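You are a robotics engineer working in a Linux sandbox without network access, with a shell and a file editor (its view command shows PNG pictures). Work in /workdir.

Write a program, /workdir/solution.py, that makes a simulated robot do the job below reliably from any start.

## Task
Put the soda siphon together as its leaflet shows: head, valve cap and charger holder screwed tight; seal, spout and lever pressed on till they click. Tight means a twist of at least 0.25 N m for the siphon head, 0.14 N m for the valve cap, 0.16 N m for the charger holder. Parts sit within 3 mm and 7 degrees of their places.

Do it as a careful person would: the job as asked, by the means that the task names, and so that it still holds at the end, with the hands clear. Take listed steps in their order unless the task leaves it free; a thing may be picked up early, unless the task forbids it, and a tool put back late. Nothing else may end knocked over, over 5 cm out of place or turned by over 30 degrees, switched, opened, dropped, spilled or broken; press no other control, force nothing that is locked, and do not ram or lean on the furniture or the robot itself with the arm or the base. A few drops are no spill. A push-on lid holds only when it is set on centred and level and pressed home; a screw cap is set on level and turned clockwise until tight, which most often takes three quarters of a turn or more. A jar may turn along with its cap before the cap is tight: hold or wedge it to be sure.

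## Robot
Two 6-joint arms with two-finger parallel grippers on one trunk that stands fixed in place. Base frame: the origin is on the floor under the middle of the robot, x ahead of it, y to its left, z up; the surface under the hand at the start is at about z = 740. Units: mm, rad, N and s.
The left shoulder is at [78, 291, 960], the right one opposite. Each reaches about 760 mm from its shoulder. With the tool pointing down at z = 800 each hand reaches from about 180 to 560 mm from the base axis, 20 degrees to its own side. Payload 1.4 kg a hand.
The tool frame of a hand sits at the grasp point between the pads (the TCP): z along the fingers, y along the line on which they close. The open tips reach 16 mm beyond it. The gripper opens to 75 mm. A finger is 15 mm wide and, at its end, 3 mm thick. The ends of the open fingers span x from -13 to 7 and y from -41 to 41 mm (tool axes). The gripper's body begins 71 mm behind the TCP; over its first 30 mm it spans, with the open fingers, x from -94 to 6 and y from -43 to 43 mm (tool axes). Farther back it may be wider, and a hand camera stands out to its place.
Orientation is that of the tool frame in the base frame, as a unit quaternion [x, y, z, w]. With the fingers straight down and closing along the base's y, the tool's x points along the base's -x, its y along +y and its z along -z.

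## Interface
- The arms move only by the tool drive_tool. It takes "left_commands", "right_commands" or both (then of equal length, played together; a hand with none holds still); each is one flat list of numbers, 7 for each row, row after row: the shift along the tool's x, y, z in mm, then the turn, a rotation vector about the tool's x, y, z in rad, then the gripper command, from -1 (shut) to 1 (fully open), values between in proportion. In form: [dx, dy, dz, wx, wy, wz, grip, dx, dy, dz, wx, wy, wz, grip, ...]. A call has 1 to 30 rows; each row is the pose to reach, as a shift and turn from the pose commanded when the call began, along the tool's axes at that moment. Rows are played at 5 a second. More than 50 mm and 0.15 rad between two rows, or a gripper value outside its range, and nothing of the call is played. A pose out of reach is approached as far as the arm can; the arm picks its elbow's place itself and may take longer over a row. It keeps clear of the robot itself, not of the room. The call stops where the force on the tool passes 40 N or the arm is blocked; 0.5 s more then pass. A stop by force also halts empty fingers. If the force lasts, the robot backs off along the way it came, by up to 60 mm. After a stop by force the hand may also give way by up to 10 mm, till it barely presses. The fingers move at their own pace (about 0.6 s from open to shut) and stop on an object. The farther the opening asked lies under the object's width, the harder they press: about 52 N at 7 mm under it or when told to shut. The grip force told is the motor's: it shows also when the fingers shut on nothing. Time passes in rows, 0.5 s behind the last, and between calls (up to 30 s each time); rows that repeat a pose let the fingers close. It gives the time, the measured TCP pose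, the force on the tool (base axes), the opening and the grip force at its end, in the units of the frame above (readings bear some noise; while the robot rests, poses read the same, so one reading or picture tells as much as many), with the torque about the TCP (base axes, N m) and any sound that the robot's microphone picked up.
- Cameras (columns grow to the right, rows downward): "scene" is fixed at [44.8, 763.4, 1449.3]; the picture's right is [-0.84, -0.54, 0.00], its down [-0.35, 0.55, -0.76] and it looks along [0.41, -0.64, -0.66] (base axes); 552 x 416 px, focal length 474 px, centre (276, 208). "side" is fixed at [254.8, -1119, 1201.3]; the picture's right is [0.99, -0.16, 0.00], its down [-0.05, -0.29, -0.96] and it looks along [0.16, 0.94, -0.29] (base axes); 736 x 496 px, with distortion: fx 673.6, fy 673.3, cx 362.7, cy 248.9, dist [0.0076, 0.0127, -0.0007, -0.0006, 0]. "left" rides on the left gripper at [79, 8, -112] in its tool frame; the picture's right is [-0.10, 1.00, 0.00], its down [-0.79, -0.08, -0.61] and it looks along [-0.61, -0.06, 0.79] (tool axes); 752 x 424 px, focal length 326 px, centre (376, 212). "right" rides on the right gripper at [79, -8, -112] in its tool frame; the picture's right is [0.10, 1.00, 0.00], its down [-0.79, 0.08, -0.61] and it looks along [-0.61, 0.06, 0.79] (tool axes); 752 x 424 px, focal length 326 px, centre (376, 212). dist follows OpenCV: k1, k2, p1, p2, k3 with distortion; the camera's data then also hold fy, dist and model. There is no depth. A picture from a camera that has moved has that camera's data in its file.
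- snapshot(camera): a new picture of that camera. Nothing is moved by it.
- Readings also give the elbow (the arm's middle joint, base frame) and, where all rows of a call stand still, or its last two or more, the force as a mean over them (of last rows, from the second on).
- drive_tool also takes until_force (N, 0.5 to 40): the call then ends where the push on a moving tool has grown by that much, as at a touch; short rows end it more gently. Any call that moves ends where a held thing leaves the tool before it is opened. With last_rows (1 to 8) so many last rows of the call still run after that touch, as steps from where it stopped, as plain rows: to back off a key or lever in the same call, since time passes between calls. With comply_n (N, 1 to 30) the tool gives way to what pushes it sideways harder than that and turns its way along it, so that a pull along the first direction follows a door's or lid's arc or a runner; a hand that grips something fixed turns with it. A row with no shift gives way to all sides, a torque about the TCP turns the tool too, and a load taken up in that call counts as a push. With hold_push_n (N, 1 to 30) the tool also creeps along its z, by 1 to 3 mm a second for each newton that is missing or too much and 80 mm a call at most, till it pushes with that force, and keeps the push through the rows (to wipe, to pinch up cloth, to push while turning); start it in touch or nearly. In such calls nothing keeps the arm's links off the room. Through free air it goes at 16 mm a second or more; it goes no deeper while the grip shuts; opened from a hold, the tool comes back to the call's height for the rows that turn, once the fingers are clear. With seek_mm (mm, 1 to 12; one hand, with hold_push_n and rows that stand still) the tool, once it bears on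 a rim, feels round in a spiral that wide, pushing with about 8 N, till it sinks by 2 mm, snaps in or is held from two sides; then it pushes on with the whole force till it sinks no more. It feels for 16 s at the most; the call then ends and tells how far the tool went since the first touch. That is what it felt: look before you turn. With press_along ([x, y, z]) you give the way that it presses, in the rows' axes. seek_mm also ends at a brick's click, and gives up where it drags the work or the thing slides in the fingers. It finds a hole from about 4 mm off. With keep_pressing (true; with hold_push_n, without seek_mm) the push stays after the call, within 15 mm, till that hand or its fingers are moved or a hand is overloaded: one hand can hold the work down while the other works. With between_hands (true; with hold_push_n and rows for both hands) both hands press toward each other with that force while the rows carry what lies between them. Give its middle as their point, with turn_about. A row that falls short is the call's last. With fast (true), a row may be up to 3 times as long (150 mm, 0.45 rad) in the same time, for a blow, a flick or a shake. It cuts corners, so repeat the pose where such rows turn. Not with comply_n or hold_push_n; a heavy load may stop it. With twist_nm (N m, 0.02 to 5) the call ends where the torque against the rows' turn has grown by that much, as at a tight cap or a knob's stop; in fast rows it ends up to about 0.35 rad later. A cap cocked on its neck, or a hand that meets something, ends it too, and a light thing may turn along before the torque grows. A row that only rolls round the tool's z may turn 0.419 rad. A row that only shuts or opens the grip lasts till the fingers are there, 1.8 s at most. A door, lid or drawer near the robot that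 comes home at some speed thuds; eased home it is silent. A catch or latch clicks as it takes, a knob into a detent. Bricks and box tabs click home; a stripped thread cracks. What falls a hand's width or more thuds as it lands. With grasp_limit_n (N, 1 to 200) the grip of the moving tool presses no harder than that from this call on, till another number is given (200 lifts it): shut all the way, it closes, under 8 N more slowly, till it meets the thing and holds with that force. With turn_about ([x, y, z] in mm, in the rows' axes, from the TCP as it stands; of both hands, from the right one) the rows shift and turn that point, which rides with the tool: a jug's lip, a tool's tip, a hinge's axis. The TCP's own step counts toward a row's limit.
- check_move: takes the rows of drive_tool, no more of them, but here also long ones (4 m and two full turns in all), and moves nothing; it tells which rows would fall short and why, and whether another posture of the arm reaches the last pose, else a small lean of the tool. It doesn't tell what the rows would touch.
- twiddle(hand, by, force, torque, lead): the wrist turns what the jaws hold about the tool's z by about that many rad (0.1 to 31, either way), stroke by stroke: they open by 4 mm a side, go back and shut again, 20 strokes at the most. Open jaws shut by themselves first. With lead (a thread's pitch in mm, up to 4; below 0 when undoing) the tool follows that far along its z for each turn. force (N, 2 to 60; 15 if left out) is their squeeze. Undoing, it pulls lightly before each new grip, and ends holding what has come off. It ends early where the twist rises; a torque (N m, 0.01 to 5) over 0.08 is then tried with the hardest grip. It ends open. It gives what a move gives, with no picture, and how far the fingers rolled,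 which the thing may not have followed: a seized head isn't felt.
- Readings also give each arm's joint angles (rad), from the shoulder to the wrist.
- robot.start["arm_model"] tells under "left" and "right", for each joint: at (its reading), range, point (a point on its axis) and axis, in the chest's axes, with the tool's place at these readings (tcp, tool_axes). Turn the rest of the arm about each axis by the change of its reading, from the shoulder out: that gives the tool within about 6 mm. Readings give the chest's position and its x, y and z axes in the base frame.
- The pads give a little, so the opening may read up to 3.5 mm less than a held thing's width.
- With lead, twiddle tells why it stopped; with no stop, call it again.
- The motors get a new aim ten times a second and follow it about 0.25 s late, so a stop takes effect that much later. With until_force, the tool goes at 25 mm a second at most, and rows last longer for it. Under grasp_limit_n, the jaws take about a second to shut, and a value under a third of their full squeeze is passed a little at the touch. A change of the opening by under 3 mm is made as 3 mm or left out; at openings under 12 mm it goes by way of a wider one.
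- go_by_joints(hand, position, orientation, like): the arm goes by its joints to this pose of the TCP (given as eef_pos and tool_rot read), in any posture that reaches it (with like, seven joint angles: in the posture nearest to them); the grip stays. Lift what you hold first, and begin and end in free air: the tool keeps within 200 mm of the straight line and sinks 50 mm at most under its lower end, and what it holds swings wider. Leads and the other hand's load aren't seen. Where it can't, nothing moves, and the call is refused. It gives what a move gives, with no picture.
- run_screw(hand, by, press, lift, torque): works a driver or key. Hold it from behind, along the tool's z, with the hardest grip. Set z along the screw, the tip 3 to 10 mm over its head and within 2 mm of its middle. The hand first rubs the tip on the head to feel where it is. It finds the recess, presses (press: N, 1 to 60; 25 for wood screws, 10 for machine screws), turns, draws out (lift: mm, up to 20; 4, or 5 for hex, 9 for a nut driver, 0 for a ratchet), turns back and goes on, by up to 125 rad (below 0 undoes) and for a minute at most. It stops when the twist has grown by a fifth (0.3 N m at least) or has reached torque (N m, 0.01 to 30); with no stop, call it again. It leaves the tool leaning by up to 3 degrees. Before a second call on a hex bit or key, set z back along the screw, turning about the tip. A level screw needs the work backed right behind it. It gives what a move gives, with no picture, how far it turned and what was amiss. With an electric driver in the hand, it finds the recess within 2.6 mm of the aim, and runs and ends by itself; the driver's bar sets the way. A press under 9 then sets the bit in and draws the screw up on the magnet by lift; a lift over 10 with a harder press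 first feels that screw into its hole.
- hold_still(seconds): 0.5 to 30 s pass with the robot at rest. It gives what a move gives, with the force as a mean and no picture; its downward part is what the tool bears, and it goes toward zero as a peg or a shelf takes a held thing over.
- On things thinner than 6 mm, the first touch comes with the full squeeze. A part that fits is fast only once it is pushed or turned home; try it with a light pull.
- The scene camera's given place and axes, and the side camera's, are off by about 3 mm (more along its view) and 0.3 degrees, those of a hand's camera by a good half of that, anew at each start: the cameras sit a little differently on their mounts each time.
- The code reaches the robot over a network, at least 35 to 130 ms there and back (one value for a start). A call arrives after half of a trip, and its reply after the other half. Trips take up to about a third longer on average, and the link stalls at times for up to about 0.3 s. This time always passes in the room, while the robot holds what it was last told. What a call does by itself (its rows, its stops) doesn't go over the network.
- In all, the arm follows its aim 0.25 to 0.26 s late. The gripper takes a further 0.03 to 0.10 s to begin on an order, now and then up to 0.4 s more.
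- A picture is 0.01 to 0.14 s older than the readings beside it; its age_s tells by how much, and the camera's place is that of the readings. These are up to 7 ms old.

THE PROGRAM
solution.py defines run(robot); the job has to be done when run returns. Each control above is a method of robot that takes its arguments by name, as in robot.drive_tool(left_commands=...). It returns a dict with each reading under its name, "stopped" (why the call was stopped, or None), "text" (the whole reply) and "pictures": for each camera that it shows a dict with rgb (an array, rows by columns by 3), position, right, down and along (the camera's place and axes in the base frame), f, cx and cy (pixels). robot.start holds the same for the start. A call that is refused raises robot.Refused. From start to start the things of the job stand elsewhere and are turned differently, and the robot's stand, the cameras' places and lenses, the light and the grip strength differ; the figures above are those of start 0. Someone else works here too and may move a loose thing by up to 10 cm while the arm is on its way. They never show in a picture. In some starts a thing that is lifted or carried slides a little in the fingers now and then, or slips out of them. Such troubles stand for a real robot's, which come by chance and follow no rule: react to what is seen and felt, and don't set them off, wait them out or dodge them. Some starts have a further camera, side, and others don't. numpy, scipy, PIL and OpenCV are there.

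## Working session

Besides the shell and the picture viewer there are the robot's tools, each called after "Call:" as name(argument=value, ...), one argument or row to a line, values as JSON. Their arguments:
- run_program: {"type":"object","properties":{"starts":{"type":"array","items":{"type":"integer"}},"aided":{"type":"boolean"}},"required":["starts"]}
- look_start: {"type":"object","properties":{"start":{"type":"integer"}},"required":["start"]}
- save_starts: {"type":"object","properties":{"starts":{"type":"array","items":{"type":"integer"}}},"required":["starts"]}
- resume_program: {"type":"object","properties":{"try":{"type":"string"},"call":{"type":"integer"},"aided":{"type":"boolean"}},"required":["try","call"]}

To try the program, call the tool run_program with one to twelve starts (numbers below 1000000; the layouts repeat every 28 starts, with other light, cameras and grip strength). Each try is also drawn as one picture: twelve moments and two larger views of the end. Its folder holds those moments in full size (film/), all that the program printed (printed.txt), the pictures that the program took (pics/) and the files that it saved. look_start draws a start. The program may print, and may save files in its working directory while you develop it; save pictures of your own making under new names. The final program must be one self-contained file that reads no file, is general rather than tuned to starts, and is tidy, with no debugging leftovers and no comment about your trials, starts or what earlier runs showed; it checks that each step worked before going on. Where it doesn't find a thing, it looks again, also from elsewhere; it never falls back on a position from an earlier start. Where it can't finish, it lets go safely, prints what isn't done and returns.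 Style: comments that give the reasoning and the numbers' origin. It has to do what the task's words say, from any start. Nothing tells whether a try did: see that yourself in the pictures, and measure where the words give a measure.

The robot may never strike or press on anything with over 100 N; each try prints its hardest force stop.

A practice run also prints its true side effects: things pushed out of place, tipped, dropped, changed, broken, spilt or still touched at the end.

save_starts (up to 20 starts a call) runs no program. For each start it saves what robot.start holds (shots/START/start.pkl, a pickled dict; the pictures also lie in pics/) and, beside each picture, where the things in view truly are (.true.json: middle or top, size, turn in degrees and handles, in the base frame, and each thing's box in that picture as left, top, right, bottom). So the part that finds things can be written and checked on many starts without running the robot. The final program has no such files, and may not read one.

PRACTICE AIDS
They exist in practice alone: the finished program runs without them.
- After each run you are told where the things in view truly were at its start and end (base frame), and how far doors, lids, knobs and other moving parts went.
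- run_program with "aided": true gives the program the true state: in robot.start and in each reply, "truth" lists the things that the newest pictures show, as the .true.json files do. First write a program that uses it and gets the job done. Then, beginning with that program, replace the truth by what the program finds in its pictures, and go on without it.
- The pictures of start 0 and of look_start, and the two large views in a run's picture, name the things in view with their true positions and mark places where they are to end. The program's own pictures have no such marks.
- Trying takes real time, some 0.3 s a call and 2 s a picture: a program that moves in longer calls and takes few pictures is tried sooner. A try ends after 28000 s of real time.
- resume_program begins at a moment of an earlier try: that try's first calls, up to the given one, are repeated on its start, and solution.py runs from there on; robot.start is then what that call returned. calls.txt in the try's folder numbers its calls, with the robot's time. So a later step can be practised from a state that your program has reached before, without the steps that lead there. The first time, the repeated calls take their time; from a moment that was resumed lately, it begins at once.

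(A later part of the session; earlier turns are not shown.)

```bash
cd /workdir; cat src/d_belief.py src/e_pictures.py
```

```text
# ---------------------------------------------------------------------------
# What is known: one Kalman filter over the errors of both arms and the poses of all things
# ---------------------------------------------------------------------------

def sigmas(mm, degrees):
    """Six standard deviations of a twist, from one or three each for shift and turn."""
    return np.r_[np.broadcast_to(mm, 3), np.radians(np.broadcast_to(degrees, 3))]


# What error_terms leaves unexplained: about a millimetre, alike in postures within half a radian.
DRIFT, DRIFT_SPAN = sigmas(0.9, 0.2), 0.8


class Belief:
    """A tree of frames. Each hangs on a parent (None is the table) and has six error states, a twist in itself.

    Every picture ties a camera to the things it shows, so the arms' errors are learnt as the job goes
    on, and the pose of a held part against its seat ends up far better known than either alone.
    """

    def __init__(self):
        self.parent, self.local, self.index = {}, {}, {}
        self.read, self.q, self.terms, self.errors = {}, {}, {}, {}
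        self.P = np.zeros((0, 0))
        for hand in SIDE:
            count = error_terms(hand, JOINT_LOW).shape[1]
            self.errors[hand] = np.zeros(count)
            self.errors[hand][SAG_TERMS] = 2
            self.reserve(hand + " arm", np.eye(count))
            self.add(hand, hand + " arm", pose(), np.diag(DRIFT ** 2))
            self.add(hand + " eye", hand, camera_mount(hand), np.diag(sigmas(1.7, 0.2) ** 2))

    def reserve(self, name, spread):
        if name not in self.index:
            self.index[name] = slice(len(self.P), len(self.P) + len(spread))
            self.P = np.pad(self.P, (0, len(spread)))
        own = self.index[name]
        self.P[own, :] = self.P[:, own] = 0
        self.P[own, own] = spread

    def add(self, name, parent, local, spread):
        self.parent[name], self.local[name] = parent, local
        self.reserve(name, spread)

    def forget(self, name):
        self.parent.pop(name, None)

    def things(self):
        return [name for name in self.parent if name in SHAPES]

    def root(self, name):
        """The hand that carries a thing, or the lowest thing of its stack."""
        while name not in SIDE and self.parent[name]:
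            name = self.parent[name]
        return name

    def note(self, hand, T, q):
        """Takes in a reading of an arm."""
        if hand in self.q:
            keep, own = math.exp(-np.linalg.norm(q - self.q[hand]) / DRIFT_SPAN), self.index[hand]
            self.local[hand] = blend(pose(), self.local[hand], keep)
            self.P[own, :] *= keep
            self.P[:, own] *= keep
            self.P[own, own] += np.diag(DRIFT ** 2) * (1 - keep ** 2)
        self.read[hand], self.q[hand], self.terms[hand] = T, q, error_terms(hand, q)

    def corrected(self, hand, T, terms):
        shift_, turn_ = np.split(terms @ self.errors[hand], 2)
        return nudge(T, np.r_[shift_ + np.cross(turn_, T[:3, 3]), turn_])

    def reading_for(self, hand, goal):
        """What the arm will read when its tool truly is at the goal."""
        T = goal
        for _ in range(3):
            true = self.corrected(hand, T, error_terms(hand, joints(hand, T))) @ self.local[hand]
            T = nudge(T, gap(true, goal))
        return T

    def posture(self, hand, T):
        """Nearly the joint angles for one true pose or many: only the two largest kinds of error are allowed for."""
        errors = self.errors[hand]
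        return joints(hand, pose(-errors[6:9] * SHOULDER_ERROR[:3]) @ T) - errors[:6] * OFFSETS

    def pose(self, name):
        if name is None:
            return pose()
        if name.endswith(" arm"):
            hand = name.split()[0]
            return self.corrected(hand, self.read[hand], self.terms[hand])
        return self.pose(self.parent[name]) @ self.local[name]

    def jacobian(self, name):
        """From the error states to the frame's twist about the base origin."""
        J = np.zeros((6, len(self.P)))
        while name and not name.endswith(" arm"):
            J[:, self.index[name]] = adjoint(self.pose(name))
            name = self.parent[name]
        if name:
            J[:, self.index[name]] = self.terms[name.split()[0]]
        return J

    def relative(self, name, other, frame=None):
        """From the error states to a frame's twist against another, told in the given frame or its own."""
        return adjoint(inv(self.pose(name) if frame is None else frame)) @ (self.jacobian(name) - self.jacobian(other))

    def spread(self, name, other, frame=None):
        H = self.relative(name, other, frame)
        return H @ self.P @ H.T

    def learn(self, H, information, pull):
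        """Takes in a measurement of H times the errors, given as its information matrix and vector."""
        PH = self.P @ H.T
        gain = PH @ np.linalg.inv(np.eye(len(H)) + information @ H @ PH)
        self.P -= gain @ information @ PH.T
        self.P = (self.P + self.P.T) / 2
        change = gain @ pull
        for name in self.parent:
            self.local[name] = moved(self.local[name], change[self.index[name]])
        for hand in SIDE:
            self.errors[hand] += change[self.index[hand + " arm"]]

    def loosen(self, name, noise, frame=None):
        """Admits that a frame may have moved, by six sigmas told in the given frame or its own."""
        A = np.eye(6) if frame is None else adjoint(inv(self.pose(name)) @ frame)
        self.P[self.index[name], self.index[name]] += A @ np.diag(noise ** 2) @ A.T

    def hang(self, name, parent, T, frame, kept, noise):
        """Hangs a thing on a new parent at pose T. Its errors along the kept axes of a frame stay, the others end."""
        rows = adjoint(inv(T) @ frame) @ np.diag(kept) @ self.relative(name, parent, frame)
        own, across = self.index[name], rows @ self.P
        itself = across @ rows.T
        self.P[own, :], self.P[:, own] = across, across.T
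        self.P[own, own] = itself
        self.parent[name], self.local[name] = parent, inv(self.pose(parent)) @ T
        self.loosen(name, noise, frame)


# ---------------------------------------------------------------------------
# Pictures: colours, and fitting a shape's edges to them
# ---------------------------------------------------------------------------

# Ranges of hue (degrees), saturation and brightness, with the table taken as white of brightness 1.
# They hold some 90 % of each colour's pixels in ten lightings. Metal and white have no colour to go by.
COLOURS = {
    BLUE: ((208, 232), (0.38, 1), (0.2, 9)), RED: ((-10, 12), (0.45, 1), (0.35, 9)),
    ORANGE: ((14, 34), (0.48, 1), (0.38, 9)), BRASS: ((30, 70), (0.35, 1), (0.15, 1.25)),
    YELLOW: ((38, 62), (0.38, 1), (0.45, 9)), WOOD: ((26, 46), (0.28, 0.7), (0.4, 9)),
    GREEN: ((120, 178), (0.22, 1), (0.12, 9)), BLACK: ((-60, 300), (0, 0.35), (0, 0.58)),
    SLATE: ((180, 240), (0.07, 0.4), (0.3, 1.15)),
}


def sample(image, uv):
    uv = uv.astype(np.float32)
    return cv2.remap(image, uv[..., 0], uv[..., 1], cv2.INTER_LINEAR, borderMode=cv2.BORDER_REPLICATE)


class Picture:
    def __init__(self, data, T):
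        self.rgb, self.T = data["rgb"], T
        self.focus, self.centre = data["f"], np.array([data["cx"], data["cy"]]) - 0.5
        self.size = np.array(self.rgb.shape[1::-1])
        self.smooth = cv2.GaussianBlur(self.rgb.astype(np.float32), (0, 0), 0.6)
        # Edge strength (saturating) times the cosine and sine of twice the edge's direction: summed along
        # an outline it is high for the right edges and averages out in clutter. Hue counts more than brightness.
        grey = self.smooth.mean(axis=2, keepdims=True)
        mixed = grey + 2 * (self.smooth - grey)
        du, dv = cv2.Sobel(mixed, cv2.CV_32F, 1, 0) / 8, cv2.Sobel(mixed, cv2.CV_32F, 0, 1) / 8
        uu, vv, uv = (du * du).mean(axis=2), (dv * dv).mean(axis=2), (du * dv).mean(axis=2)
        weak = (0.025 * (cv2.blur(grey, (7, 7)) + 30)) ** 2
        self.directions = cv2.GaussianBlur(np.dstack([uu - vv, 2 * uv]) / (uu + vv + weak)[..., None], (0, 0), 0.8)
        self.steep = uu + vv > weak
        self.colours, self.lit, self.pale, self.bare = {}, None, None, None

    def balance(self, white):
        """Sorts the pixels by colour, given that of the table."""
        hsv = cv2.cvtColor(self.smooth / np.float32(white), cv2.COLOR_RGB2HSV)
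        hsv[..., 0] = (hsv[..., 0] + 60) % 360 - 60
        self.lit = hsv[..., 2] > 0.55
        # In a shadow wider than any part, brightness counts against that of the shaded table.
        hsv[..., 2] /= np.clip(cv2.morphologyEx(hsv[..., 2], cv2.MORPH_CLOSE, np.ones((91, 91))), 0.15, 1)
        for colour, ranges in COLOURS.items():
            self.colours[colour] = cv2.inRange(hsv, *np.array(ranges, float).T.copy()).astype(np.float32) / 255
        self.pale = (hsv[..., 1] < 0.22) & (hsv[..., 2] > 0.4)
        self.bare = self.pale & ~self.steep

    @property
    def eye(self):
        return self.T[:3, 3]

    def project(self, points):
        seen = (points - self.eye) @ self.T[:3, :3]
        return self.centre + self.focus * seen[..., :2] / np.maximum(seen[..., 2:], 1)

    def rays(self, uv):
        return unit(np.c_[(uv - self.centre) / self.focus, np.ones(len(uv))]) @ self.T[:3, :3].T

    def inside(self, uv, margin=3):
        return ((uv > margin) & (uv < self.size - 1 - margin)).all(axis=-1)

    def on_plane(self, uv, height):
        """Where pixels meet a level plane; far away if they look above it."""
        rays = self.rays(uv)
        return self.eye + rays * (height - self.eye[2]) / np.minimum(rays[:, 2:], -1e-3)

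    def motion(self, T, points):
        """How the pixels of a body's points move with a twist in its frame: points x 2 x 6."""
        to_eye = inv(self.T) @ T
        seen = apply(to_eye, points)
        along = (np.eye(3)[:2] - (seen[:, :2] / seen[:, 2:])[..., None] * UP) @ to_eye[:3, :3]
        along *= self.focus / seen[:, 2:, None]
        return np.concatenate([along, np.cross(points[:, None], along)], axis=2)

    def find_edges(self, uv, normals, reach):
        """For each point the way along its normal to the likeliest edge within reach, and a weight."""
        steps = np.arange(-reach - 1, reach + 1.01, 0.5)
        line = uv[:, None] + steps[:, None] * normals[:, None]
        profile = sum(sample(self.smooth, line + k * normals[:, None, ::-1] * (-1, 1)) for k in (-1, 0, 1)) / 3
        change = profile[:, 2:] - profile[:, :-2]
        strength = np.sqrt(change.mean(axis=2) ** 2 + 4 * change.var(axis=2)) / (profile.mean(axis=(1, 2))[:, None] + 30)
        before, at, after, steps = strength[:, :-2], strength[:, 1:-1], strength[:, 2:], steps[2:-2]
        score = np.sqrt(at) * np.exp(-(steps / reach) ** 2) * ((at > before) & (at >= after))
        best = np.arange(len(uv)), score.argmax(axis=1)
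        way = steps[best[1]] + 0.25 * (before - after)[best] / np.minimum((before - 2 * at + after)[best], -1e-6)
        weight = np.clip((at[best] - 0.012) / 0.04, 0, 1) * (score[best] > 0)
        return np.where(weight > 0, way, 0), weight


class Outline:
    """The edges of a body that a picture should show, with the body's colour to either side of each."""

    def __init__(self, picture, shape, T, others):
        pixel = max(np.linalg.norm(apply(T, shape.middle) - picture.eye), 60) / picture.focus
        points, tangents = shape.edges(T, picture.eye, 2.5 * pixel)
        world = apply(T, points)
        uv = picture.project(world)
        ahead = picture.project(world + 0.1 * tangents @ T[:3, :3].T) - uv
        normals = unit(ahead[:, ::-1] * (-1, 1) + 1e-12)
        keep = picture.inside(uv) & (np.linalg.norm(ahead, axis=1) > 0.02 / pixel)
        points, uv, normals, far = points[keep], uv[keep], normals[keep], np.linalg.norm(world[keep] - picture.eye, axis=1)
        rays = picture.rays(np.vstack([uv, uv - 1.5 * normals, uv + 1.5 * normals, uv - 4 * normals, uv + 4 * normals]))
        depth, colour = (a.reshape(3, -1) for a in shape.cast(T, picture.eye, rays[:3 * len(uv)]))
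        behind, _ = cast(others, picture.eye, rays)
        behind = behind.reshape(5, -1)
        own = depth[0] > far - 0.3
        # Where two solids meet flush there is no edge, and the gripper's creases aren't modelled.
        with np.errstate(invalid="ignore"):
            flush = (colour[1] == colour[2]) & ((np.abs(depth[1] + depth[2] - 2 * far) < 0.4 * pixel) | (colour[1] == ROBOT))
        own &= ~flush & (colour[1:].max(axis=0) > 0)
        keep = own & (behind.min(axis=0) > far - 1.5)
        self.shown = keep.sum() / max(own.sum(), 1) * len(uv) / max(len(world), 1)
        self.points, self.uv, self.normals = points[keep], uv[keep], normals[keep]
        self.sides = (colour[1:] * (depth[1:] < behind[1:3])).T[keep]
        self.outward = (self.sides[:, 0] > 0) * 1.0 - (self.sides[:, 1] > 0)
        self.weight = np.where(self.sides[:, 0] == self.sides[:, 1], 0.5, 1.0)

    def __len__(self):
        return len(self.points)


def agreement(picture, outline, uv, reach):
    """Edge and colour agreement (each up to 1) of an outline at these pixels, for all shifts within reach."""
    def summed(image, at, weights):
        at = np.round(at).astype(int)
        low, span = at.min(axis=0), 2 * reach + 1
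        patch = cv2.warpAffine(image, np.c_[np.eye(2), reach - low], tuple((np.ptp(at, axis=0) + span).tolist()),
                               flags=cv2.INTER_NEAREST)
        u, v = (at - low).T
        windows = np.lib.stride_tricks.sliding_window_view(patch, (span, span), axis=(0, 1))[v, u]
        return np.tensordot(weights.astype(np.float32), windows, weights.ndim)

    (nu, nv), share = outline.normals.T, outline.weight / outline.weight.sum()
    edges = summed(picture.directions, uv, np.c_[nu * nu - nv * nv, 2 * nu * nv] * share[:, None])
    colours = np.zeros_like(edges)
    beside = uv[:, None] + outline.normals[:, None] * np.array([-1.5, 1.5])[:, None]
    for colour in set(outline.sides.ravel()) & set(picture.colours):
        within = outline.sides == colour
        without = ~within & within[:, ::-1]
        weights = (within - without * within.sum() / max(without.sum(), 1)) / np.count_nonzero(outline.sides)
        colours += summed(picture.colours[colour], (beside + without[..., None] * (beside - uv[:, None]))[within | without],
                          weights[within | without])
    return edges, colours


class Fit:
    """The pose near T at which a shape best matches a picture, given the spread of its twist against the camera."""

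    def __init__(self, picture, shape, T, spread, others):
        self.picture, self.shape, self.start, self.others = picture, shape, T, others
        values, vectors = np.linalg.eigh(spread)
        self.root = vectors * np.sqrt(np.maximum(values, 1e-12))
        self.T, self.off, self.edges, self.colour = T, np.zeros(6), 0.0, 0.0
        self.tinted = all(solid.colour in COLOURS for solid in shape.solids)
        self.outline = Outline(picture, shape, T, others)
        if len(self.outline) >= 8:
            self.search()
            self.refine()

    def at(self, off):
        """The pose for an offset told in sigmas."""
        return moved(self.start, self.root @ off)

    def search(self):
        """Tries all likely shifts in the picture, for a few of the likely turns and sizes."""
        motion = self.picture.motion(self.start, self.outline.points) @ self.root
        slide = motion.mean(axis=0)
        _, sizes, ways = np.linalg.svd(slide)
        reach = int(min(3 * sizes[0] + 1, 70))
        _, bends, modes = np.linalg.svd((motion @ ways[2:].T).reshape(-1, 4) / math.sqrt(len(motion)), full_matrices=False)
        counts = np.minimum((bends[:2] * 1.2).astype(int), (6, 2))
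        to_off = slide.T @ np.linalg.inv(slide @ slide.T + 0.1 * np.eye(2))
        offs = np.dstack(np.mgrid[-reach:reach + 1, -reach:reach + 1][::-1]) @ to_off.T
        best = -np.inf
        for steps in np.ndindex(*(2 * counts + 1)):
            bend = (steps - counts) / (counts + 0.5) * 2.7 @ modes[:2] @ ways[2:]
            uv = self.picture.project(apply(self.at(bend), self.outline.points))
            score = sum(agreement(self.picture, self.outline, uv, reach)) - 0.012 * ((offs + bend) ** 2).sum(axis=2)
            if score.max() > best:
                best, self.off = score.max(), bend + offs[np.unravel_index(score.argmax(), score.shape)]

    def refine(self):
        """Robust least squares on the edges nearby. Leaves the measurement as information and pull."""
        picture, nuisance = self.picture, np.zeros(3)
        for step, reach in enumerate((3.5, 3, 2.5, 2, 1.5, 1.5)):
            self.T = self.at(self.off)
            if step in (0, 3):
                self.outline = outline = Outline(picture, self.shape, self.T, self.others)
                if len(outline) < 8:
                    return
            # Blur and light widen an outline by some 0.25 px and shift it by some 0.1 px, all its points alike.
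            extra = np.c_[0.25 * outline.outward, 0.1 * outline.normals]
            uv = picture.project(apply(self.T, outline.points)) + outline.normals * (extra @ nuisance)[:, None]
            way, found = picture.find_edges(uv, outline.normals, reach)
            # Neighbouring points err alike, so an outline counts as 40 points of 0.3 px at the most.
            weight = outline.weight * found / (1 + (2.5 * way / reach) ** 2) ** 2 * min(1, 40 / len(uv)) / 0.3 ** 2
            J = np.c_[(picture.motion(self.T, outline.points) * outline.normals[..., None]).sum(axis=1), extra]
            A = J.T @ (J * weight[:, None])
            b = J.T @ (weight * way) + A @ np.r_[self.root @ self.off, nuisance]
            out = A[:6, 6:] @ np.linalg.inv(A[6:, 6:] + np.eye(3))
            self.information, self.pull = A[:6, :6] - out @ A[6:, :6], b[:6] - out @ b[6:]
            self.off = np.linalg.solve(self.root.T @ self.information @ self.root + np.eye(6), self.root.T @ self.pull)
            nuisance = np.linalg.solve(A[6:, 6:] + np.eye(3), b[6:] - A[6:, :6] @ self.root @ self.off)
        self.T = self.at(self.off)
        self.edges = np.average(found * (np.abs(way) < 0.9), weights=outline.weight)
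        self.colour = float(agreement(picture, outline, uv, 0)[1][0, 0])

    def apart(self):
        """The share of bare table just outside the outline."""
        outline = self.outline
        around = (outline.uv + 4 * outline.normals * outline.outward[:, None])[outline.outward != 0]
        around = around[np.isinf(self.shape.cast(self.T, self.picture.eye, self.picture.rays(around))[0])]
        u, v = np.clip(around, 0, self.picture.size - 1).astype(int).T
        return self.picture.bare[v, u].sum() / max(len(u), 1)
```

```bash
cd /workdir; cat src/f_sight.py src/g_motion.py
```

```text
# ---------------------------------------------------------------------------
# Finding things on the table and following them
# ---------------------------------------------------------------------------

# The colour that leads to each thing (None: any small patch of edges). Things are sought in this order,
# the unmistakable ones first, so that they are accounted for when the plain ones are sought.
CUES = {"head": GREEN, "collar": BLUE, "gasket": RED, "block": WOOD, "riser": YELLOW, "holder": GREEN,
        "bottle": BLACK, "seal": ORANGE, "cap": BLACK, "lever": BLACK, "piston": BRASS, "sleeve": None,
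        "charger": SLATE, "spout": None, "spring": None}
PLAIN = {"bottle", "sleeve", "charger", "spout", "spring"}


def level_frame(name, T):
    """The base's axes at a thing's middle."""
    return pose(apply(T, SHAPES[name].middle))


def resting_spread(name, T, mm, degrees):
    """The spread of a thing that may have slid and turned on the table."""
    flat = abs(T[2, 2]) > 0.99
    A = adjoint(inv(T) @ level_frame(name, T))
    return A @ np.diag(sigmas((mm, mm, 0.05 if flat else 0.25), (*[0.05 if flat else 0.5] * 2, degrees)) ** 2) @ A.T


class Sight(Belief):
    def __init__(self):
        super().__init__()
        self.opening = dict.fromkeys(SIDE, OPEN)
        self.whites = {hand: [] for hand in SIDE}

    def bodies(self, *but):
        return ([(SHAPES[name], self.pose(name)) for name in self.things() if name not in but]
                + [body for hand in SIDE if hand not in but for body in gripper(hand, self.pose(hand), self.opening[hand])])

    def state(self):
        return {hand: (self.read[hand], self.q[hand], self.opening[hand]) for hand in SIDE}

    def restore(self, state):
        for hand, (T, q, self.opening[hand]) in state.items():
            self.note(hand, T, q)

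    def develop(self, hand, data):
        """A picture with the state of the arms it was taken in."""
        picture = Picture(data, self.pose(hand + " eye"))
        picture.hand, picture.state = hand, self.state()
        uv = np.mgrid[4:picture.size[0]:12, 4:picture.size[1]:12].reshape(2, -1).T
        # The table is the bright, nearly grey surface within reach.
        rgb, far = picture.smooth[uv[:, 1], uv[:, 0]], np.linalg.norm(picture.on_plane(uv, TABLE)[:, :2], axis=1)
        grey = rgb[(far < 720) & (rgb.min(axis=1) > 0.7 * rgb.max(axis=1)) & (rgb.max(axis=1) > 100)]
        if len(grey) > 150 or not self.whites[hand]:
            self.whites[hand].append(np.median(grey if len(grey) else rgb, axis=0))
        picture.balance(np.median(self.whites[hand], axis=0))
        return picture

    def recall(self, picture):
        """Goes back to the moment of a picture; gives the name of its camera."""
        self.restore(picture.state)
        picture.T = self.pose(picture.hand + " eye")
        return picture.hand + " eye"

    def see_fingers(self, picture):
        """Learns how the camera sits on its hand."""
        for side in (-1, 1):
            eye, hand = self.recall(picture), picture.hand
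            T = self.pose(hand) @ shift(y=side * self.opening[hand] / 2)
            H = self.relative(hand, eye, T)
            fit = Fit(picture, FINGERTIPS[side], T, H @ self.P @ H.T, [])
            if fit.edges > 0.6:
                self.learn(H, fit.information / 4, fit.pull / 4)

    def unsettle(self, name, share=1.0):
        """Admits that a thing may have moved a little: slid or swung between the pads, or slid on the table."""
        root = self.root(name)
        if root in SIDE:
            self.loosen(name, share * sigmas((1, 0.1, 1), (0.3, 2, 0.3)), self.pose(root) @ shift(z=10))
        else:
            self.loosen(root, share * sigmas((1, 1, 0), (0, 0, 1)), level_frame(root, self.pose(root)))

    def match(self, picture, name, slack=0.0):
        """Fits a thing to a picture, with so many mm more doubt than is known of."""
        T, H = self.pose(name), self.relative(name, self.recall(picture))
        A = adjoint(pose(SHAPES[name].middle))
        spread = H @ self.P @ H.T + A @ np.diag(sigmas(slack, slack / 3) ** 2) @ A.T
        fit = Fit(picture, SHAPES[name], T, spread, self.bodies(name))
        fit.good = (fit.edges > 0.5 and fit.outline.shown > 0.25 and fit.off @ fit.off < 30
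                    and (fit.colour > 0.2 or not fit.tinted))
        return fit, H

    def see(self, picture, wanted, others=True):
        """Learns from the things in a picture. Tells of each in view whether it was where it should be.

        Plain things are easily mistaken, so they count only if they are wanted; those get a wider search too.
        """
        seen = {}
        for name in [name for name in CUES if name in self.parent and (name in wanted or (others and name not in PLAIN))]:
            fit, H = self.match(picture, name)
            if name in wanted and fit.edges < 0.75 and fit.outline.shown > 0.35:
                wide, _ = self.match(picture, name, 4.0)
                if wide.good and wide.edges > fit.edges + 0.1:
                    self.loosen(picture.hand, sigmas(3, 0.5))
                    self.unsettle(name, 3)
                    fit, H = self.match(picture, name)
            if fit.good and (name in wanted or fit.outline.shown > 0.5):
                self.learn(H, fit.information, fit.pull)
                seen[name] = True
            elif fit.outline.shown > 0.6 and len(fit.outline) >= 16:
                seen[name] = False
        return seen

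    def leads(self, picture, name):
        """Places on the table that are worth a try for a thing, each with how far off it may be."""
        shape, cue = SHAPES[name], CUES[name]
        mask = picture.colours[cue] > 0 if cue else picture.steep
        v, u = np.nonzero(mask[::2, ::2])
        x, y, _ = picture.on_plane(2 * np.c_[u, v], TABLE + 10).T
        u, v = (a[(x > 130) & (x < 900) & (np.abs(y) < 720)] for a in (u, v))
        free = np.isinf(cast(self.bodies(name), picture.eye, picture.rays(2 * np.c_[u, v]))[0])
        mask = np.zeros(mask[::2, ::2].shape, np.uint8)
        mask[v[free], u[free]] = 1
        _, _, boxes, middles = cv2.connectedComponentsWithStats(cv2.dilate(mask, np.ones((2, 2), np.uint8)))
        leads = []
        for (left, top, width, height, area), uv in zip(boxes[1:], 2 * middles[1:] - 1):
            around = picture.bare[max(2 * top - 8, 0):2 * (top + height) + 6, max(2 * left - 8, 0):2 * (left + width) + 6]
            rim = np.r_[around[0], around[-1], around[:, 0], around[:, -1]].mean()
            size = 44 if name == "bottle" else shape.radius
            at = picture.on_plane(uv[None], TABLE + (6 if name == "bottle" else min(shape.middle[2], 15)))[0]
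            across = 2 * math.hypot(width, height) * np.linalg.norm(at - picture.eye) / picture.focus
            if area >= 7 and rim > 0.3 and 0.6 * size < across < 4.5 * size + 10:
                leads.append((at[:2], 0.35 * size + 2))
        return leads

    def guesses(self, picture, name):
        """The poses of a thing that one picture suggests."""
        self.recall(picture)
        shape, others, fits = SHAPES[name], self.bodies(name), []
        for at, doubt in self.leads(picture, name):
            tried = []
            for tilt in RESTS[name]:
                fixed = name in ROUND and tilt % 180 == 0
                for degrees in [0] if fixed else range(0, 360, 10 if shape.radius > 60 else 20):
                    T = resting(name, tilt, *at, degrees)
                    outline = Outline(picture, shape, T, others if shape.radius > 90 else [])
                    if len(outline) >= 8 and outline.shown > 0.4:
                        reach = int(2 * doubt * picture.focus / np.linalg.norm(T[:3, 3] - picture.eye))
                        tried.append((sum(agreement(picture, outline, outline.uv, min(reach, 70))).max(), T))
            for score, T in sorted(tried, key=lambda entry: -entry[0])[:2]:
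                if score > 0.25:
                    fits.append(Fit(picture, shape, T, resting_spread(name, T, doubt, 7), others))
        fits = [fit for fit in fits if fit.edges > 0.5 and fit.outline.shown > 0.4]
        return [fit.T for fit in sorted(fits, key=lambda fit: -self.evidence(name, fit))[:2] if self.evidence(name, fit) > 0]

    def evidence(self, name, fit):
        """How much a fit speaks for (above zero) or against a thing being there."""
        if len(fit.outline) < 8:
            return 0.0
        apart = 1 if name == "bottle" else min(fit.apart() / 0.6, 1)
        colour = min(fit.colour / 0.4, 1) if fit.tinted else 1
        return (fit.edges * apart * max(colour, 0) - 0.45) * fit.outline.shown

    def find(self, names, pictures):
        """Seeks things in some pictures, and keeps for each the guess that all of them support best."""
        now = self.state()
        for name in [name for name in CUES if name in names]:
            self.forget(name)
            best, found = 0.15, None
            for source in pictures:
                for T in self.guesses(source, name):
                    if found is not None and np.abs(gap(T, found) / sigmas(3, 5)).max() < 1:
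                        continue
                    spread, total = resting_spread(name, T, 3, 3) + self.spread(self.recall(source), None, T), 0
                    for picture in pictures:
                        doubt = spread + self.spread(self.recall(picture), None, T)
                        total += self.evidence(name, Fit(picture, SHAPES[name], T, doubt, self.bodies()))
                    if total > best:
                        best, found, first = total, T, source
                if best > 1:
                    break
            if found is not None:
                self.add(name, None, found, resting_spread(name, found, 12, 4))
                for picture in sorted(pictures, key=lambda picture: picture is not first):
                    self.see(picture, [name], False)
        self.restore(now)

    def find_leaflet(self, pictures):
        """Places the leaflet where all pictures show a sheet full of print with a plain margin round it."""
        now, printed = self.state(), []
        for picture in pictures:
            self.recall(picture)
            uv = np.mgrid[0:picture.size[1]:4, 0:picture.size[0]:4][::-1]
            depth, _ = cast(self.bodies("leaflet"), picture.eye, picture.rays(uv.reshape(2, -1).T))
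            hidden = cv2.dilate(np.isfinite(depth).reshape(uv.shape[1:]).astype(np.uint8), np.ones((5, 5)))
            busy = cv2.blur(picture.steep.astype(np.float32), (15, 15))[::4, ::4]
            printed.append((np.minimum(busy / 0.4, 1) - 0.5) * (hidden == 0))
        up, across = np.mgrid[-0.15:1.16:0.1, -255:256:30].reshape(2, -1)
        sheet, sign = np.c_[134 * up, across, 265 * up], np.where((np.abs(across) < 210) & (up > 0) & (up < 1), 1, -1)
        best = 0
        for steps in (np.mgrid[450:876:25, -500:501:40, -60:61:10], np.mgrid[-24:25:6, -40:41:8, -8:9:2]):
            places = best + steps.reshape(3, -1).T
            points = np.array([apply(shift(x, y, TABLE) @ turn("z", a), sheet) for x, y, a in places])
            votes = sum(sample(image, picture.project(points) / 4) for picture, image in zip(pictures, printed)) @ sign
            best = places[votes.argmax()]
        # The blur makes the sheet look larger, and so some 15 mm nearer, than it is.
        self.add("leaflet", None, shift(*best[:2], TABLE) @ turn("z", best[2]) @ shift(x=15), np.zeros((6, 6)))
        self.restore(now)


# ---------------------------------------------------------------------------
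# Keeping clear of things, and moving
# ---------------------------------------------------------------------------

class Trouble(Exception):
    """A step didn't go as it should. The caller makes things safe and tries again."""


BALL = unit(Shape(box(ROBOT, (-1, 1), (-1, 1), (-1, 1)), step=0.6).skin)
LEVERS = np.array([750, 700, 500, 300, 230, 150])  # the most that a point of the hand moves per rad of each joint
NEAR, FAR = 14.0, 50.0  # clearance beyond this doesn't matter to a hand at work, and to one on its way


@functools.cache
def hand_points(hand, opening, coarse):
    """Points over a hand and the margin that each needs: none at the fingertips, 6 mm from the palm back."""
    points = np.vstack([apply(T, shape.skin) for shape, T in gripper(hand, pose(), opening)])
    tips = points[:, 2] > -25
    points = np.vstack([thinned(points[tips], 6 if coarse else 2.5), thinned(points[~tips], 14 if coarse else 10)])
    return points, np.interp(points[:, 2], (-70, -15), (6, 0))


class Room:
    """All that one arm and its load have to keep clear of, as a cloud of points."""

    def __init__(self, sight, hand, *but):
        self.sight, self.hand, other = sight, hand, OTHER[hand]
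        names = [name for name in sight.things() if name not in but]
        clouds = {name: apply(sight.pose(name), SHAPES[name].skin) for name in names}
        load = [clouds.pop(name) for name in names if sight.root(name) == hand]
        self.load = thinned(apply(inv(sight.pose(hand)), np.vstack(load)), 5) if load else np.zeros((0, 3))
        if other not in but:
            clouds[other] = np.vstack([apply(sight.pose(other), hand_points(other, round(sight.opening[other]), False)[0])]
                                      + [middle + radius * BALL for middle, radius in zip(*limbs(other, sight.q[other]))])
        self.tree = cKDTree(np.vstack([TRUNK.skin, *clouds.values()]))

    def clearance(self, T, q, opening, travelling=False):
        """The least distance to anything. The table and the load count only for a travelling arm."""
        (points, margins), (middles, radii) = hand_points(self.hand, round(opening), travelling), limbs(self.hand, q)
        if travelling:
            points, margins = np.vstack([points, self.load]), np.r_[margins, np.zeros(len(self.load))]
        points = apply(T, points)
        above = min(points[:, 2].min(), (middles[:, 2] - radii).min()) - self.sight.floor
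        far = FAR if travelling else NEAR
        return min((self.tree.query(points, distance_upper_bound=far + 6)[0] - margins).min(), far,
                   (self.tree.query(middles)[0] - radii).min(), above / 2 if travelling else far * (above > 0.7))

    def clearance_at(self, q):
        T = self.sight.corrected(self.hand, chain(self.hand, q)[0], error_terms(self.hand, q))
        return self.clearance(T, q, self.sight.opening[self.hand], True)

    def route(self, start, end):
        """Joint angles to pass through on a short way that keeps 20 mm clear, less only near its ends."""
        ends = [(q, self.clearance_at(q) - 1.5) for q in (start, end)]

        def slack(q):
            return self.clearance_at(q) - min(20, *[spare + 0.05 * np.abs(q - at) @ LEVERS for at, spare in ends])

        def passable(a, b):
            way, length = 0, np.abs(b - a) @ LEVERS + 1e-6
            while way < length:
                spare = slack(a + (b - a) * way / length)
                if spare < 0:
                    return False
                way += spare + 8
            return True

        nodes, known, chance = [start, end], {}, np.random.default_rng(0)
        for q, up, back in itertools.product((start, end), (0, 60, 140), (0, 70)):
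            nodes.append(joints(self.hand, shift(z=up) @ chain(self.hand, q)[0] @ shift(z=-back)))
        for _ in range(8):
            nodes[2:] = [q for q in np.clip(nodes[2:], JOINT_LOW + 0.06, JOINT_HIGH - 0.06)
                         if q[2] > FOREARM_BEND + 0.15 and chain(self.hand, q)[0][0, 3] > 170 and slack(q) > 0]
            cost = np.linalg.norm((np.array(nodes)[:, None] - nodes) * LEVERS, axis=2) + 80
            while True:
                total, before = dijkstra(cost, indices=1, return_predecessors=True)
                if np.isinf(total[0]):
                    break
                path = [0]
                while path[-1] != 1:
                    path.append(before[path[-1]])
                for i, j in zip(path, path[1:]):
                    key = frozenset((nodes[i].tobytes(), nodes[j].tobytes()))
                    if key not in known:
                        known[key] = passable(nodes[i], nodes[j])
                    if not known[key]:
                        cost[i, j] = cost[j, i] = np.inf
                        break
                else:
                    return [nodes[i] for i in path]
            nodes += [start + (end - start) * chance.random() + chance.normal(0, 0.4, 6) for _ in range(20)]
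        raise Trouble(f"there is no clear way for the {self.hand} arm")


class Arms(Sight):
    """Moves the hands to where they are truly wanted, as far as the arms' errors are known."""

    def __init__(self, robot):
        super().__init__()
        self.robot, self.grip = robot, dict.fromkeys(SIDE, OPEN)
        self.floor = TABLE + 185  # till the table has been seen, the bottle may stand anywhere
        self.take(robot.start)

    def take(self, reply):
        self.last = reply
        for hand in SIDE:
            T = pose(reply[hand + "_eef_pos"], Rotation.from_quat(reply[hand + "_tool_rot"]).as_matrix())
            self.note(hand, T, np.delete(reply[hand + "_joint angles"], 2))
            self.opening[hand] = reply[hand + "_gripper_width"]
        return reply

    def snap(self, hand):
        return self.develop(hand, self.robot.snapshot(camera=hand)["pictures"][hand])

    def play(self, hand, readings, **options):
        """Sends the tool through poses as it reads them. They count from its reading, so a sag or a push stays."""
        steps, grip = [inv(self.read[hand]) @ T for T in readings], 2 * self.grip[hand] / OPEN - 1
        rows = [float(value) for T in steps for value in (*T[:3, 3], *rotvec(T), grip)]
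        return self.take(self.robot.drive_tool(**{hand + "_commands": rows}, **options))

    def follow(self, hand, way, pace):
        """Follows a way (from 0..1 to a reading) at so many mm a row, easing in and out; nothing may stop it."""
        marks = [way(share) for share in np.linspace(0, 1, 9)]
        steps = np.array([gap(a, b) for a, b in zip(marks, marks[1:])]).reshape(-1, 2, 3)
        count = int(8 * (np.linalg.norm(steps, axis=2) / (pace, 0.0028 * pace)).max() * np.pi / 2) + 1
        shares = np.r_[(1 - np.cos(np.linspace(0, np.pi, count + 1)[1:])) / 2, 1]
        for part in np.array_split(shares, len(shares) // 24 + 1):
            stopped = self.play(hand, [way(share) for share in part])["stopped"]
            if stopped:
                raise Trouble(f"the {hand} arm was stopped: {stopped}")

    def slide(self, hand, goal, pace=20.0):
        """Moves the tool along a straight line."""
        start = self.pose(hand)
        if min(leeway(self.posture(hand, blend(start, goal, share))) for share in (0.5, 1)) < -0.03:
            raise Trouble(f"the {hand} arm can't reach where it should")
        self.follow(hand, lambda share: self.reading_for(hand, blend(start, goal, share)), pace)

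    def withdraw(self, hand, far):
        """Draws the tool straight back, as much of the way as the arm can."""
        goals = self.pose(hand) @ np.array([shift(z=-back) for back in np.linspace(0, far, 8)])
        self.slide(hand, goals[np.cumprod(leeway(self.posture(hand, goals[1:])) > -0.015).sum()])

    def step(self, hand, way, pace=3.0, **options):
        """Shifts the tool from where it was last sent, without turning it."""
        count = min(int(np.linalg.norm(way) / pace) + 1, 28)
        shares = [*np.arange(1, count + 1) / count, 1]
        return self.play(hand, [pose(share * np.array(way)) @ self.read[hand] for share in shares], **options)

    def spin(self, hand, middle, degrees, **options):
        """Turns the tool clockwise about an upright axis; tells how far it went."""
        start = self.pose(hand)
        self.play(hand, [self.reading_for(hand, pose(middle) @ turn("z", -a) @ pose(-middle) @ start)
                         for a in np.linspace(0, degrees, int(abs(degrees) / 6) + 2)[1:]], **options)
        return -math.degrees(gap(start, self.pose(hand))[5])

    def settle(self, hand, goal, point=(0, 0, 12), within=0.5):
        """Brings a point of the tool near its goal.

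        Friction lets each move land some 0.4 mm off by chance, so only a share of each miss is made up for.
        """
        for _ in range(6):
            miss = apply(goal, point) - apply(self.pose(hand), point)
            if np.linalg.norm(miss * (1, 1, 0.6)) < within:
                break
            self.step(hand, miss * np.interp(np.linalg.norm(miss), (1, 3), (0.5, 0.9)))

    def travel(self, hand, goal):
        """Takes the tool to a goal by a way that is clear."""
        end = joints(hand, self.reading_for(hand, goal))
        if leeway(end) < -0.02:
            raise Trouble(f"the {hand} arm can't reach where it should")
        path = Room(self, hand).route(joints(hand, self.read[hand]), end)
        for b in path[1:]:
            a = joints(hand, self.read[hand])
            self.follow(hand, lambda share: chain(hand, a + (b - a) * share)[0], 40.0)
        miss = np.linalg.norm(gap(self.pose(hand), goal)[:3])
        if miss > 25:
            raise Trouble(f"the {hand} arm fell short by {miss:.0f} mm")

    def fingers(self, hand, opening, **options):
        self.grip[hand] = min(opening, OPEN)
        self.play(hand, [self.read[hand]] * 3, **options)
```

```bash
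cd /workdir; cat src/h_plans.py
```

```text
# ---------------------------------------------------------------------------
# Where each part goes, and how to hold it on the way
# ---------------------------------------------------------------------------

@dataclass
class Seat:
    parent: str
    T: np.ndarray  # the fitted part's pose on its parent
    entry: float  # how far above that it first meets anything
    rim: float = -99.0  # the height on the fitted part that fingers have to stay above
    loose: float = 0.0  # how far above its place it stands till it is screwed or pressed home


SEATS = {
    "collar": Seat("bottle", shift(z=158), 27),
    "sleeve": Seat("bottle", shift(z=129.1), 55.9, 55.9),
    "riser": Seat("bottle", shift(z=17), 171, 171),
    "gasket": Seat("bottle", shift(z=191.9), 6.5, -2),
    "head": Seat("bottle", shift(z=171), 27, loose=9),
    "piston": Seat("head", shift(z=40), 22, 22),
    "spring": Seat("head", shift(z=47.5), 28.5, 14.5),
    "cap": Seat("head", shift(z=52), 12, loose=5),
    "spout": Seat("head", pose(SPOUT_PIN) @ shift(z=38) @ turn("z", 180), 12, 0, 3),
    "seal": Seat("head", pose(INLET) @ shift(z=38), 9.2, 9.2, 4),
    "charger": Seat("head", pose(INLET) @ shift(z=38), 9.7),
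    "holder": Seat("head", pose(INLET) @ shift(z=38), 64, loose=6),
    "lever": Seat("head", pose(LEVER_PIN) @ shift(z=38) @ turn("z", -90), 12, 0, 3),
}


@dataclass
class Hold:
    """A place where a part can be gripped."""
    frame: np.ndarray  # on the part, midway between the pads; they close along its y
    width: float
    round: bool = True  # whether they may as well close along any other line square to its z
    cost: float = 0.0


HOLDS = {
    "bottle": [Hold(shift(z=175), 34.2)],
    "collar": [Hold(shift(z=6), 56), Hold(shift(z=9), 56, cost=0.5)],
    "sleeve": [Hold(shift(z=57.4), 34.8), Hold(shift(z=46), 24.6, cost=1)],
    "riser": [Hold(shift(z=171.3), 31.6), Hold(shift(z=148), 7.8, cost=1)],
    "gasket": [Hold(shift(z=5), 34), Hold(shift(z=7), 34, cost=0.5)],
    "head": [Hold(shift(z=52), 22.4)],
    "piston": [Hold(shift(z=31), 4.8), Hold(shift(z=17), 4.8, cost=1)],
    "spring": [Hold(shift(z=9.5), 11.6)],
    "cap": [Hold(shift(z=9), 32)],
    "spout": [Hold(shift(z=10), 15.4)],
    "seal": [Hold(shift(z=9.7), 19)],
    "charger": [Hold(shift(z=46), 17.6)],
    "holder": [Hold(shift(z=48), 29.6)],
    "lever": [Hold(shift(z=38), 15.8), Hold(shift(z=20), 15.8), Hold(shift(62, 0, 42) @ turn("x", 90), 6.2, False, 1)],
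}

PLAY = 7.0  # between each open finger and the part
BACK = 45.0  # the straight approach to a grasp
HOVER = 10.0  # above a part's entry, where the way through free air ends
SPINS = ROUND | {"head"}  # these may be set down turned any way about their own axis


@dataclass
class Grasp:
    hand: str
    T: np.ndarray  # the tool's pose on the part
    hold: Hold
    cost: float = 0.0

    @property
    def opening(self):
        return min(self.hold.width + 2 * PLAY, OPEN)


@dataclass
class Family:
    """Grasps between which a held part changes by no more than a spin that doesn't matter."""
    hold: Hold
    cost: float
    poses: np.ndarray


@functools.cache
def families(name):
    """All grasps in which the fingers meet a part only where they should."""
    found, (heights, backs, thick) = [], np.array(FINGER_SECTIONS[::-1]).T
    for hold, lean, depth in itertools.product(HOLDS[name], range(-170, 181, 10), (9, 6, 3.5)):
        poses = (hold.frame @ spins(10 if hold.round else 180) @ turn("y", -lean) @ DOWN @ shift(-1, 0, depth - 16))
        tried = poses[:1] if name in ROUND else poses
        x, y, z = np.moveaxis((SHAPES[name].skin - tried[:, None, :3, 3]) @ tried[:, :3, :3], -1, 0)
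        between = (x < 7) & (z < 17) & (x > np.interp(z, heights, backs) - 1)
        out = np.abs(y) - hold.width / 2
        bad = (between & (out > 0.5) & (out < PLAY + np.interp(z, heights, thick) + 3)) | ((z < -60) & (x < 15) & (x > -105))
        poses = poses[np.broadcast_to(~bad.any(axis=1), len(poses))]
        found += [Family(hold, hold.cost + (9 - depth) / 5, group)
                  for group in ([poses] if name in SPINS else poses[:, None]) if len(group)]
    return found


@functools.cache
def spins(step):
    return np.array([turn("z", degrees) for degrees in range(0, 360, step)])


def strain(q):
    """The cost of postures so near a limit of the arm."""
    spare = leeway(q)
    return np.where(spare < 0.04, np.inf, 25 * np.maximum(0.35 - spare, 0) ** 2)


def crowding(clearance):
    return np.inf if clearance < 2.5 else (NEAR - clearance) ** 2 / 60


def cheapest(costs, further, tries):
    """The least sum of a cost and a further one that is slow to reckon, and its index; None if all are infinite.

    It gives up after so many tries once something will do, else after five times as many.
    """
    best, chosen = np.inf, None
    for count, index in enumerate(np.argsort(costs)):
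        if costs[index] >= best or count >= tries * (5 if chosen is None else 1):
            break
        cost = costs[index] + further(index)
        if cost < best:
            best, chosen = cost, index
    return best, chosen


def release_height(name, hand, T, width):
    """How far above its seat a part has to be let go, so that the fingers stay off the rim."""
    points = apply(T, hand_points(hand, round(width), False)[0])
    lowest = points[np.linalg.norm(points[:, :2], axis=1) < 22, 2].min(initial=999)
    return max(SEATS[name].rim + 1 - lowest, SEATS[name].loose)


class Station:
    """A pose in which a part is taken or left, with what that costs in each of some families of grasps.

    A subclass tells which poses the tool passes through there, and what else speaks against a grasp.
    """

    def __init__(self, planner, rooms, name, T, kinds):
        self.planner, self.rooms, self.name, self.T, self.kinds, self.known = planner, rooms, name, T, kinds, {}
        self.starts = np.cumsum([0] + [len(family.poses) for family in kinds])
        self.poses = np.concatenate([family.poses for family in kinds])
        bias = self.bias()
        fine, self.costs = np.isfinite(bias), {hand: bias.copy() for hand in rooms}
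        way = self.way(fine)
        for hand, costs in self.costs.items():
            costs[fine] += strain(planner.posture(hand, way)).max(axis=0, initial=0)
        self.rough = np.array([np.minimum.reduceat(costs, self.starts[:-1]) for costs in self.costs.values()])

    def best(self, hand, kind):
        """The cost and the tool's pose on the part for the best of a family, the things around allowed for."""
        def further(index):
            clearance = NEAR
            for T in self.way([self.starts[kind] + index])[:, 0]:
                opening = min(self.kinds[kind].hold.width + 2 * self.play, OPEN)
                clearance = min(clearance, self.rooms[hand].clearance(T, self.planner.posture(hand, T), opening))
                if clearance < 2.5:
                    break
            return crowding(clearance)

        if (hand, kind) not in self.known:
            cost, index = cheapest(self.costs[hand][self.starts[kind]:self.starts[kind + 1]], further, 4)
            self.known[hand, kind] = cost, None if index is None else self.kinds[kind].poses[index]
        return self.known[hand, kind]


class OnTable(Station):
    play = PLAY

    def bias(self):
        """Best are fingers that point down and close on a level line."""
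        tools = self.T @ self.poses
        slant, down = np.abs(tools[:, 2, 1]), -tools[:, 2, 2]
        tips = tools[:, 2] @ (6, 0, 16, 1)
        return np.where((down > 0.25) & (slant < 0.6) & (tips > TABLE + 0.7), 3 * slant + 2 * (1 - down), np.inf)

    def way(self, which):
        tools = self.T @ self.poses[which]
        return np.array([tools, tools @ shift(z=-BACK / 2), tools @ shift(z=-BACK), shift(z=25) @ tools])


class OnSeat(Station):
    play = 3.0

    def bias(self):
        self.low = np.repeat([release_height(self.name, "left", family.poses[0], family.hold.width)
                              for family in self.kinds], np.diff(self.starts))
        return np.where(self.low <= SEATS[self.name].entry - 3, self.low / 15, np.inf)

    def way(self, which):
        tools, entry = self.T @ self.poses[which], SEATS[self.name].entry
        low = tools.copy()
        low[:, 2, 3] += self.low[which] + 3
        return np.array([low, low @ shift(z=-15), low @ shift(z=-35), shift(z=entry / 2 + HOVER) @ tools,
                         shift(z=entry + HOVER) @ tools])


def rough_transfer(start, end):
    """Hands by families: the cost of taking a part from one station to another, the things around left aside."""
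    return start.rough + end.rough + [family.cost for family in start.kinds]


def transfer(start, end):
    """The best grasp that takes a part from one station to another, or None."""
    hands, count = list(start.rooms), len(start.kinds)

    def further(index):
        row, kind = divmod(index, count)
        there = end.best(hands[row], kind)[0] - end.rough[row, kind]
        return there if np.isinf(there) else there + start.best(hands[row], kind)[0] - start.rough[row, kind]

    cost, index = cheapest(rough_transfer(start, end).ravel(), further, 30)
    if index is not None:
        hand, kind = hands[index // count], index % count
        return Grasp(hand, start.best(hand, kind)[1], start.kinds[kind].hold, cost)


class Planner(Arms):
    def seat(self, name):
        return self.pose(SEATS[name].parent) @ SEATS[name].T

    def rooms(self, *but):
        """What each arm has to keep clear of while the other is parked."""
        return {hand: Room(self, hand, OTHER[hand], *but) for hand in SIDE}

    def free_spots(self, name, radius, middle):
        """Places on bare table with room for a thing, well apart, the best first, and their costs."""
        things = cKDTree(np.vstack([apply(self.pose(other), SHAPES[other].skin)[:, :2]
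                                    for other in self.things() if self.root(other) != name]))
        spots = np.mgrid[250:520:10, -400:401:10].reshape(2, -1).T
        free = things.query(spots)[0] - radius
        costs = np.linalg.norm((spots - middle) * (1, 0.8), axis=1) / 40 + np.maximum(65 - free, 0) ** 2 / 900
        costs[free < 15] = np.inf
        while np.isfinite(costs).any():
            spot, cost = spots[costs.argmin()], costs.min()
            bare = self.is_table(spot, radius + 25)
            costs[np.linalg.norm(spots - spot, axis=1) < (90 if bare else 15)] = np.inf
            if bare:
                yield spot, cost

    def is_table(self, spot, radius):
        """Whether the survey showed bare table all round a spot."""
        points = apply(shift(*spot, TABLE), spins(20)[:, :3, 0] * radius)
        votes, now = np.zeros(len(points)), self.state()
        for picture in self.album:
            self.recall(picture)
            uv = picture.project(points)
            shown = picture.inside(uv) & np.isinf(cast(picture.bodies, picture.eye, picture.rays(uv))[0])
            votes += shown * (sample(picture.pale.astype(np.float32), uv[None])[0] - 0.5)
        self.restore(now)
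        return (votes >= 0).all()

    def plan(self, name):
        """The grasp in which to lift a part, and the station to set it down at first if no good grasp also fits it."""
        rooms, kinds = self.rooms(), families(name)
        here, seat = OnTable(self, rooms, name, self.pose(name), kinds), OnSeat(self, rooms, name, self.seat(name), kinds)
        direct = transfer(here, seat)
        if direct and direct.cost < 6:
            return direct, None
        rooms, radius = self.rooms(name), SHAPES[name].radius
        stops = [OnTable(self, rooms, name, resting(name, tilt, *spot, degrees), kinds)
                 for spot, _ in itertools.islice(self.free_spots(name, radius, (390, 0)), 5) for tilt in SETTLED[name]
                 for degrees in ([0] if name in SPINS and tilt % 180 == 0 else range(0, 360, 30))]

        def further(index):
            legs = transfer(here, stops[index]), transfer(stops[index], seat)
            return sum(leg.cost if leg else np.inf for leg in legs) - rough[index]

        rough = np.array([rough_transfer(here, stop).min() + rough_transfer(stop, seat).min() for stop in stops])
        cost, index = cheapest(rough, further, 6)
        # Setting a part down on the way has to be worth it.
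        if index is None or (direct and direct.cost < cost / 2 + 3):
            return direct, None
        return transfer(here, stops[index]), stops[index]

    def viewpoint(self, hand, spot, radius, across=None):
        """A pose from which a hand's camera sees a spot well, at a wide angle to another line of sight if given."""
        others = self.bodies(hand)
        targets = spot + np.mgrid[-1:2, -1:2, -1:2].reshape(3, -1).T * (radius / 2, radius / 2, 5)
        # The spot is put in the upper half of the picture, which the fingers leave free.
        fars, holds = zip(*[(far, shift(z=-far) @ turn("z", roll) @ turn("x", -up) @ turn("y", aside)
                             @ inv(camera_mount(hand))) for far in (150, 190, 240, 310) for roll in range(0, 360, 30)
                            for aside, up in ((0, 18), (-28, 14), (28, 14))])
        poses, costs = [], []
        for around, down in itertools.product(range(0, 360, 15), (20, 35, 50, 65)):
            sight = turn("z", around) @ turn("y", 90 + down)
            rays = targets - (spot - 200 * sight[:3, 2])
            depth, _ = cast(others, spot - 200 * sight[:3, 2], unit(rays))
            cost = 5 * np.mean(depth < np.linalg.norm(rays, axis=1) - 2 * radius) + abs(down - 35) / 60
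            if across is not None:
                cost += 3 * (unit(across[:2]) @ unit(sight[:2, 2])) ** 2
            poses.extend(pose(spot) @ sight @ holds)
            costs.extend(cost + np.array(fars) / 80)
        room, postures = Room(self, hand), self.posture(hand, np.array(poses))

        def further(index):
            clearance = room.clearance(poses[index], postures[index], OPEN, True)
            return np.inf if clearance < 18 else max(35 - clearance, 0) / 20

        index = cheapest(costs + strain(postures), further, 200)[1]
        return None if index is None else poses[index]
```

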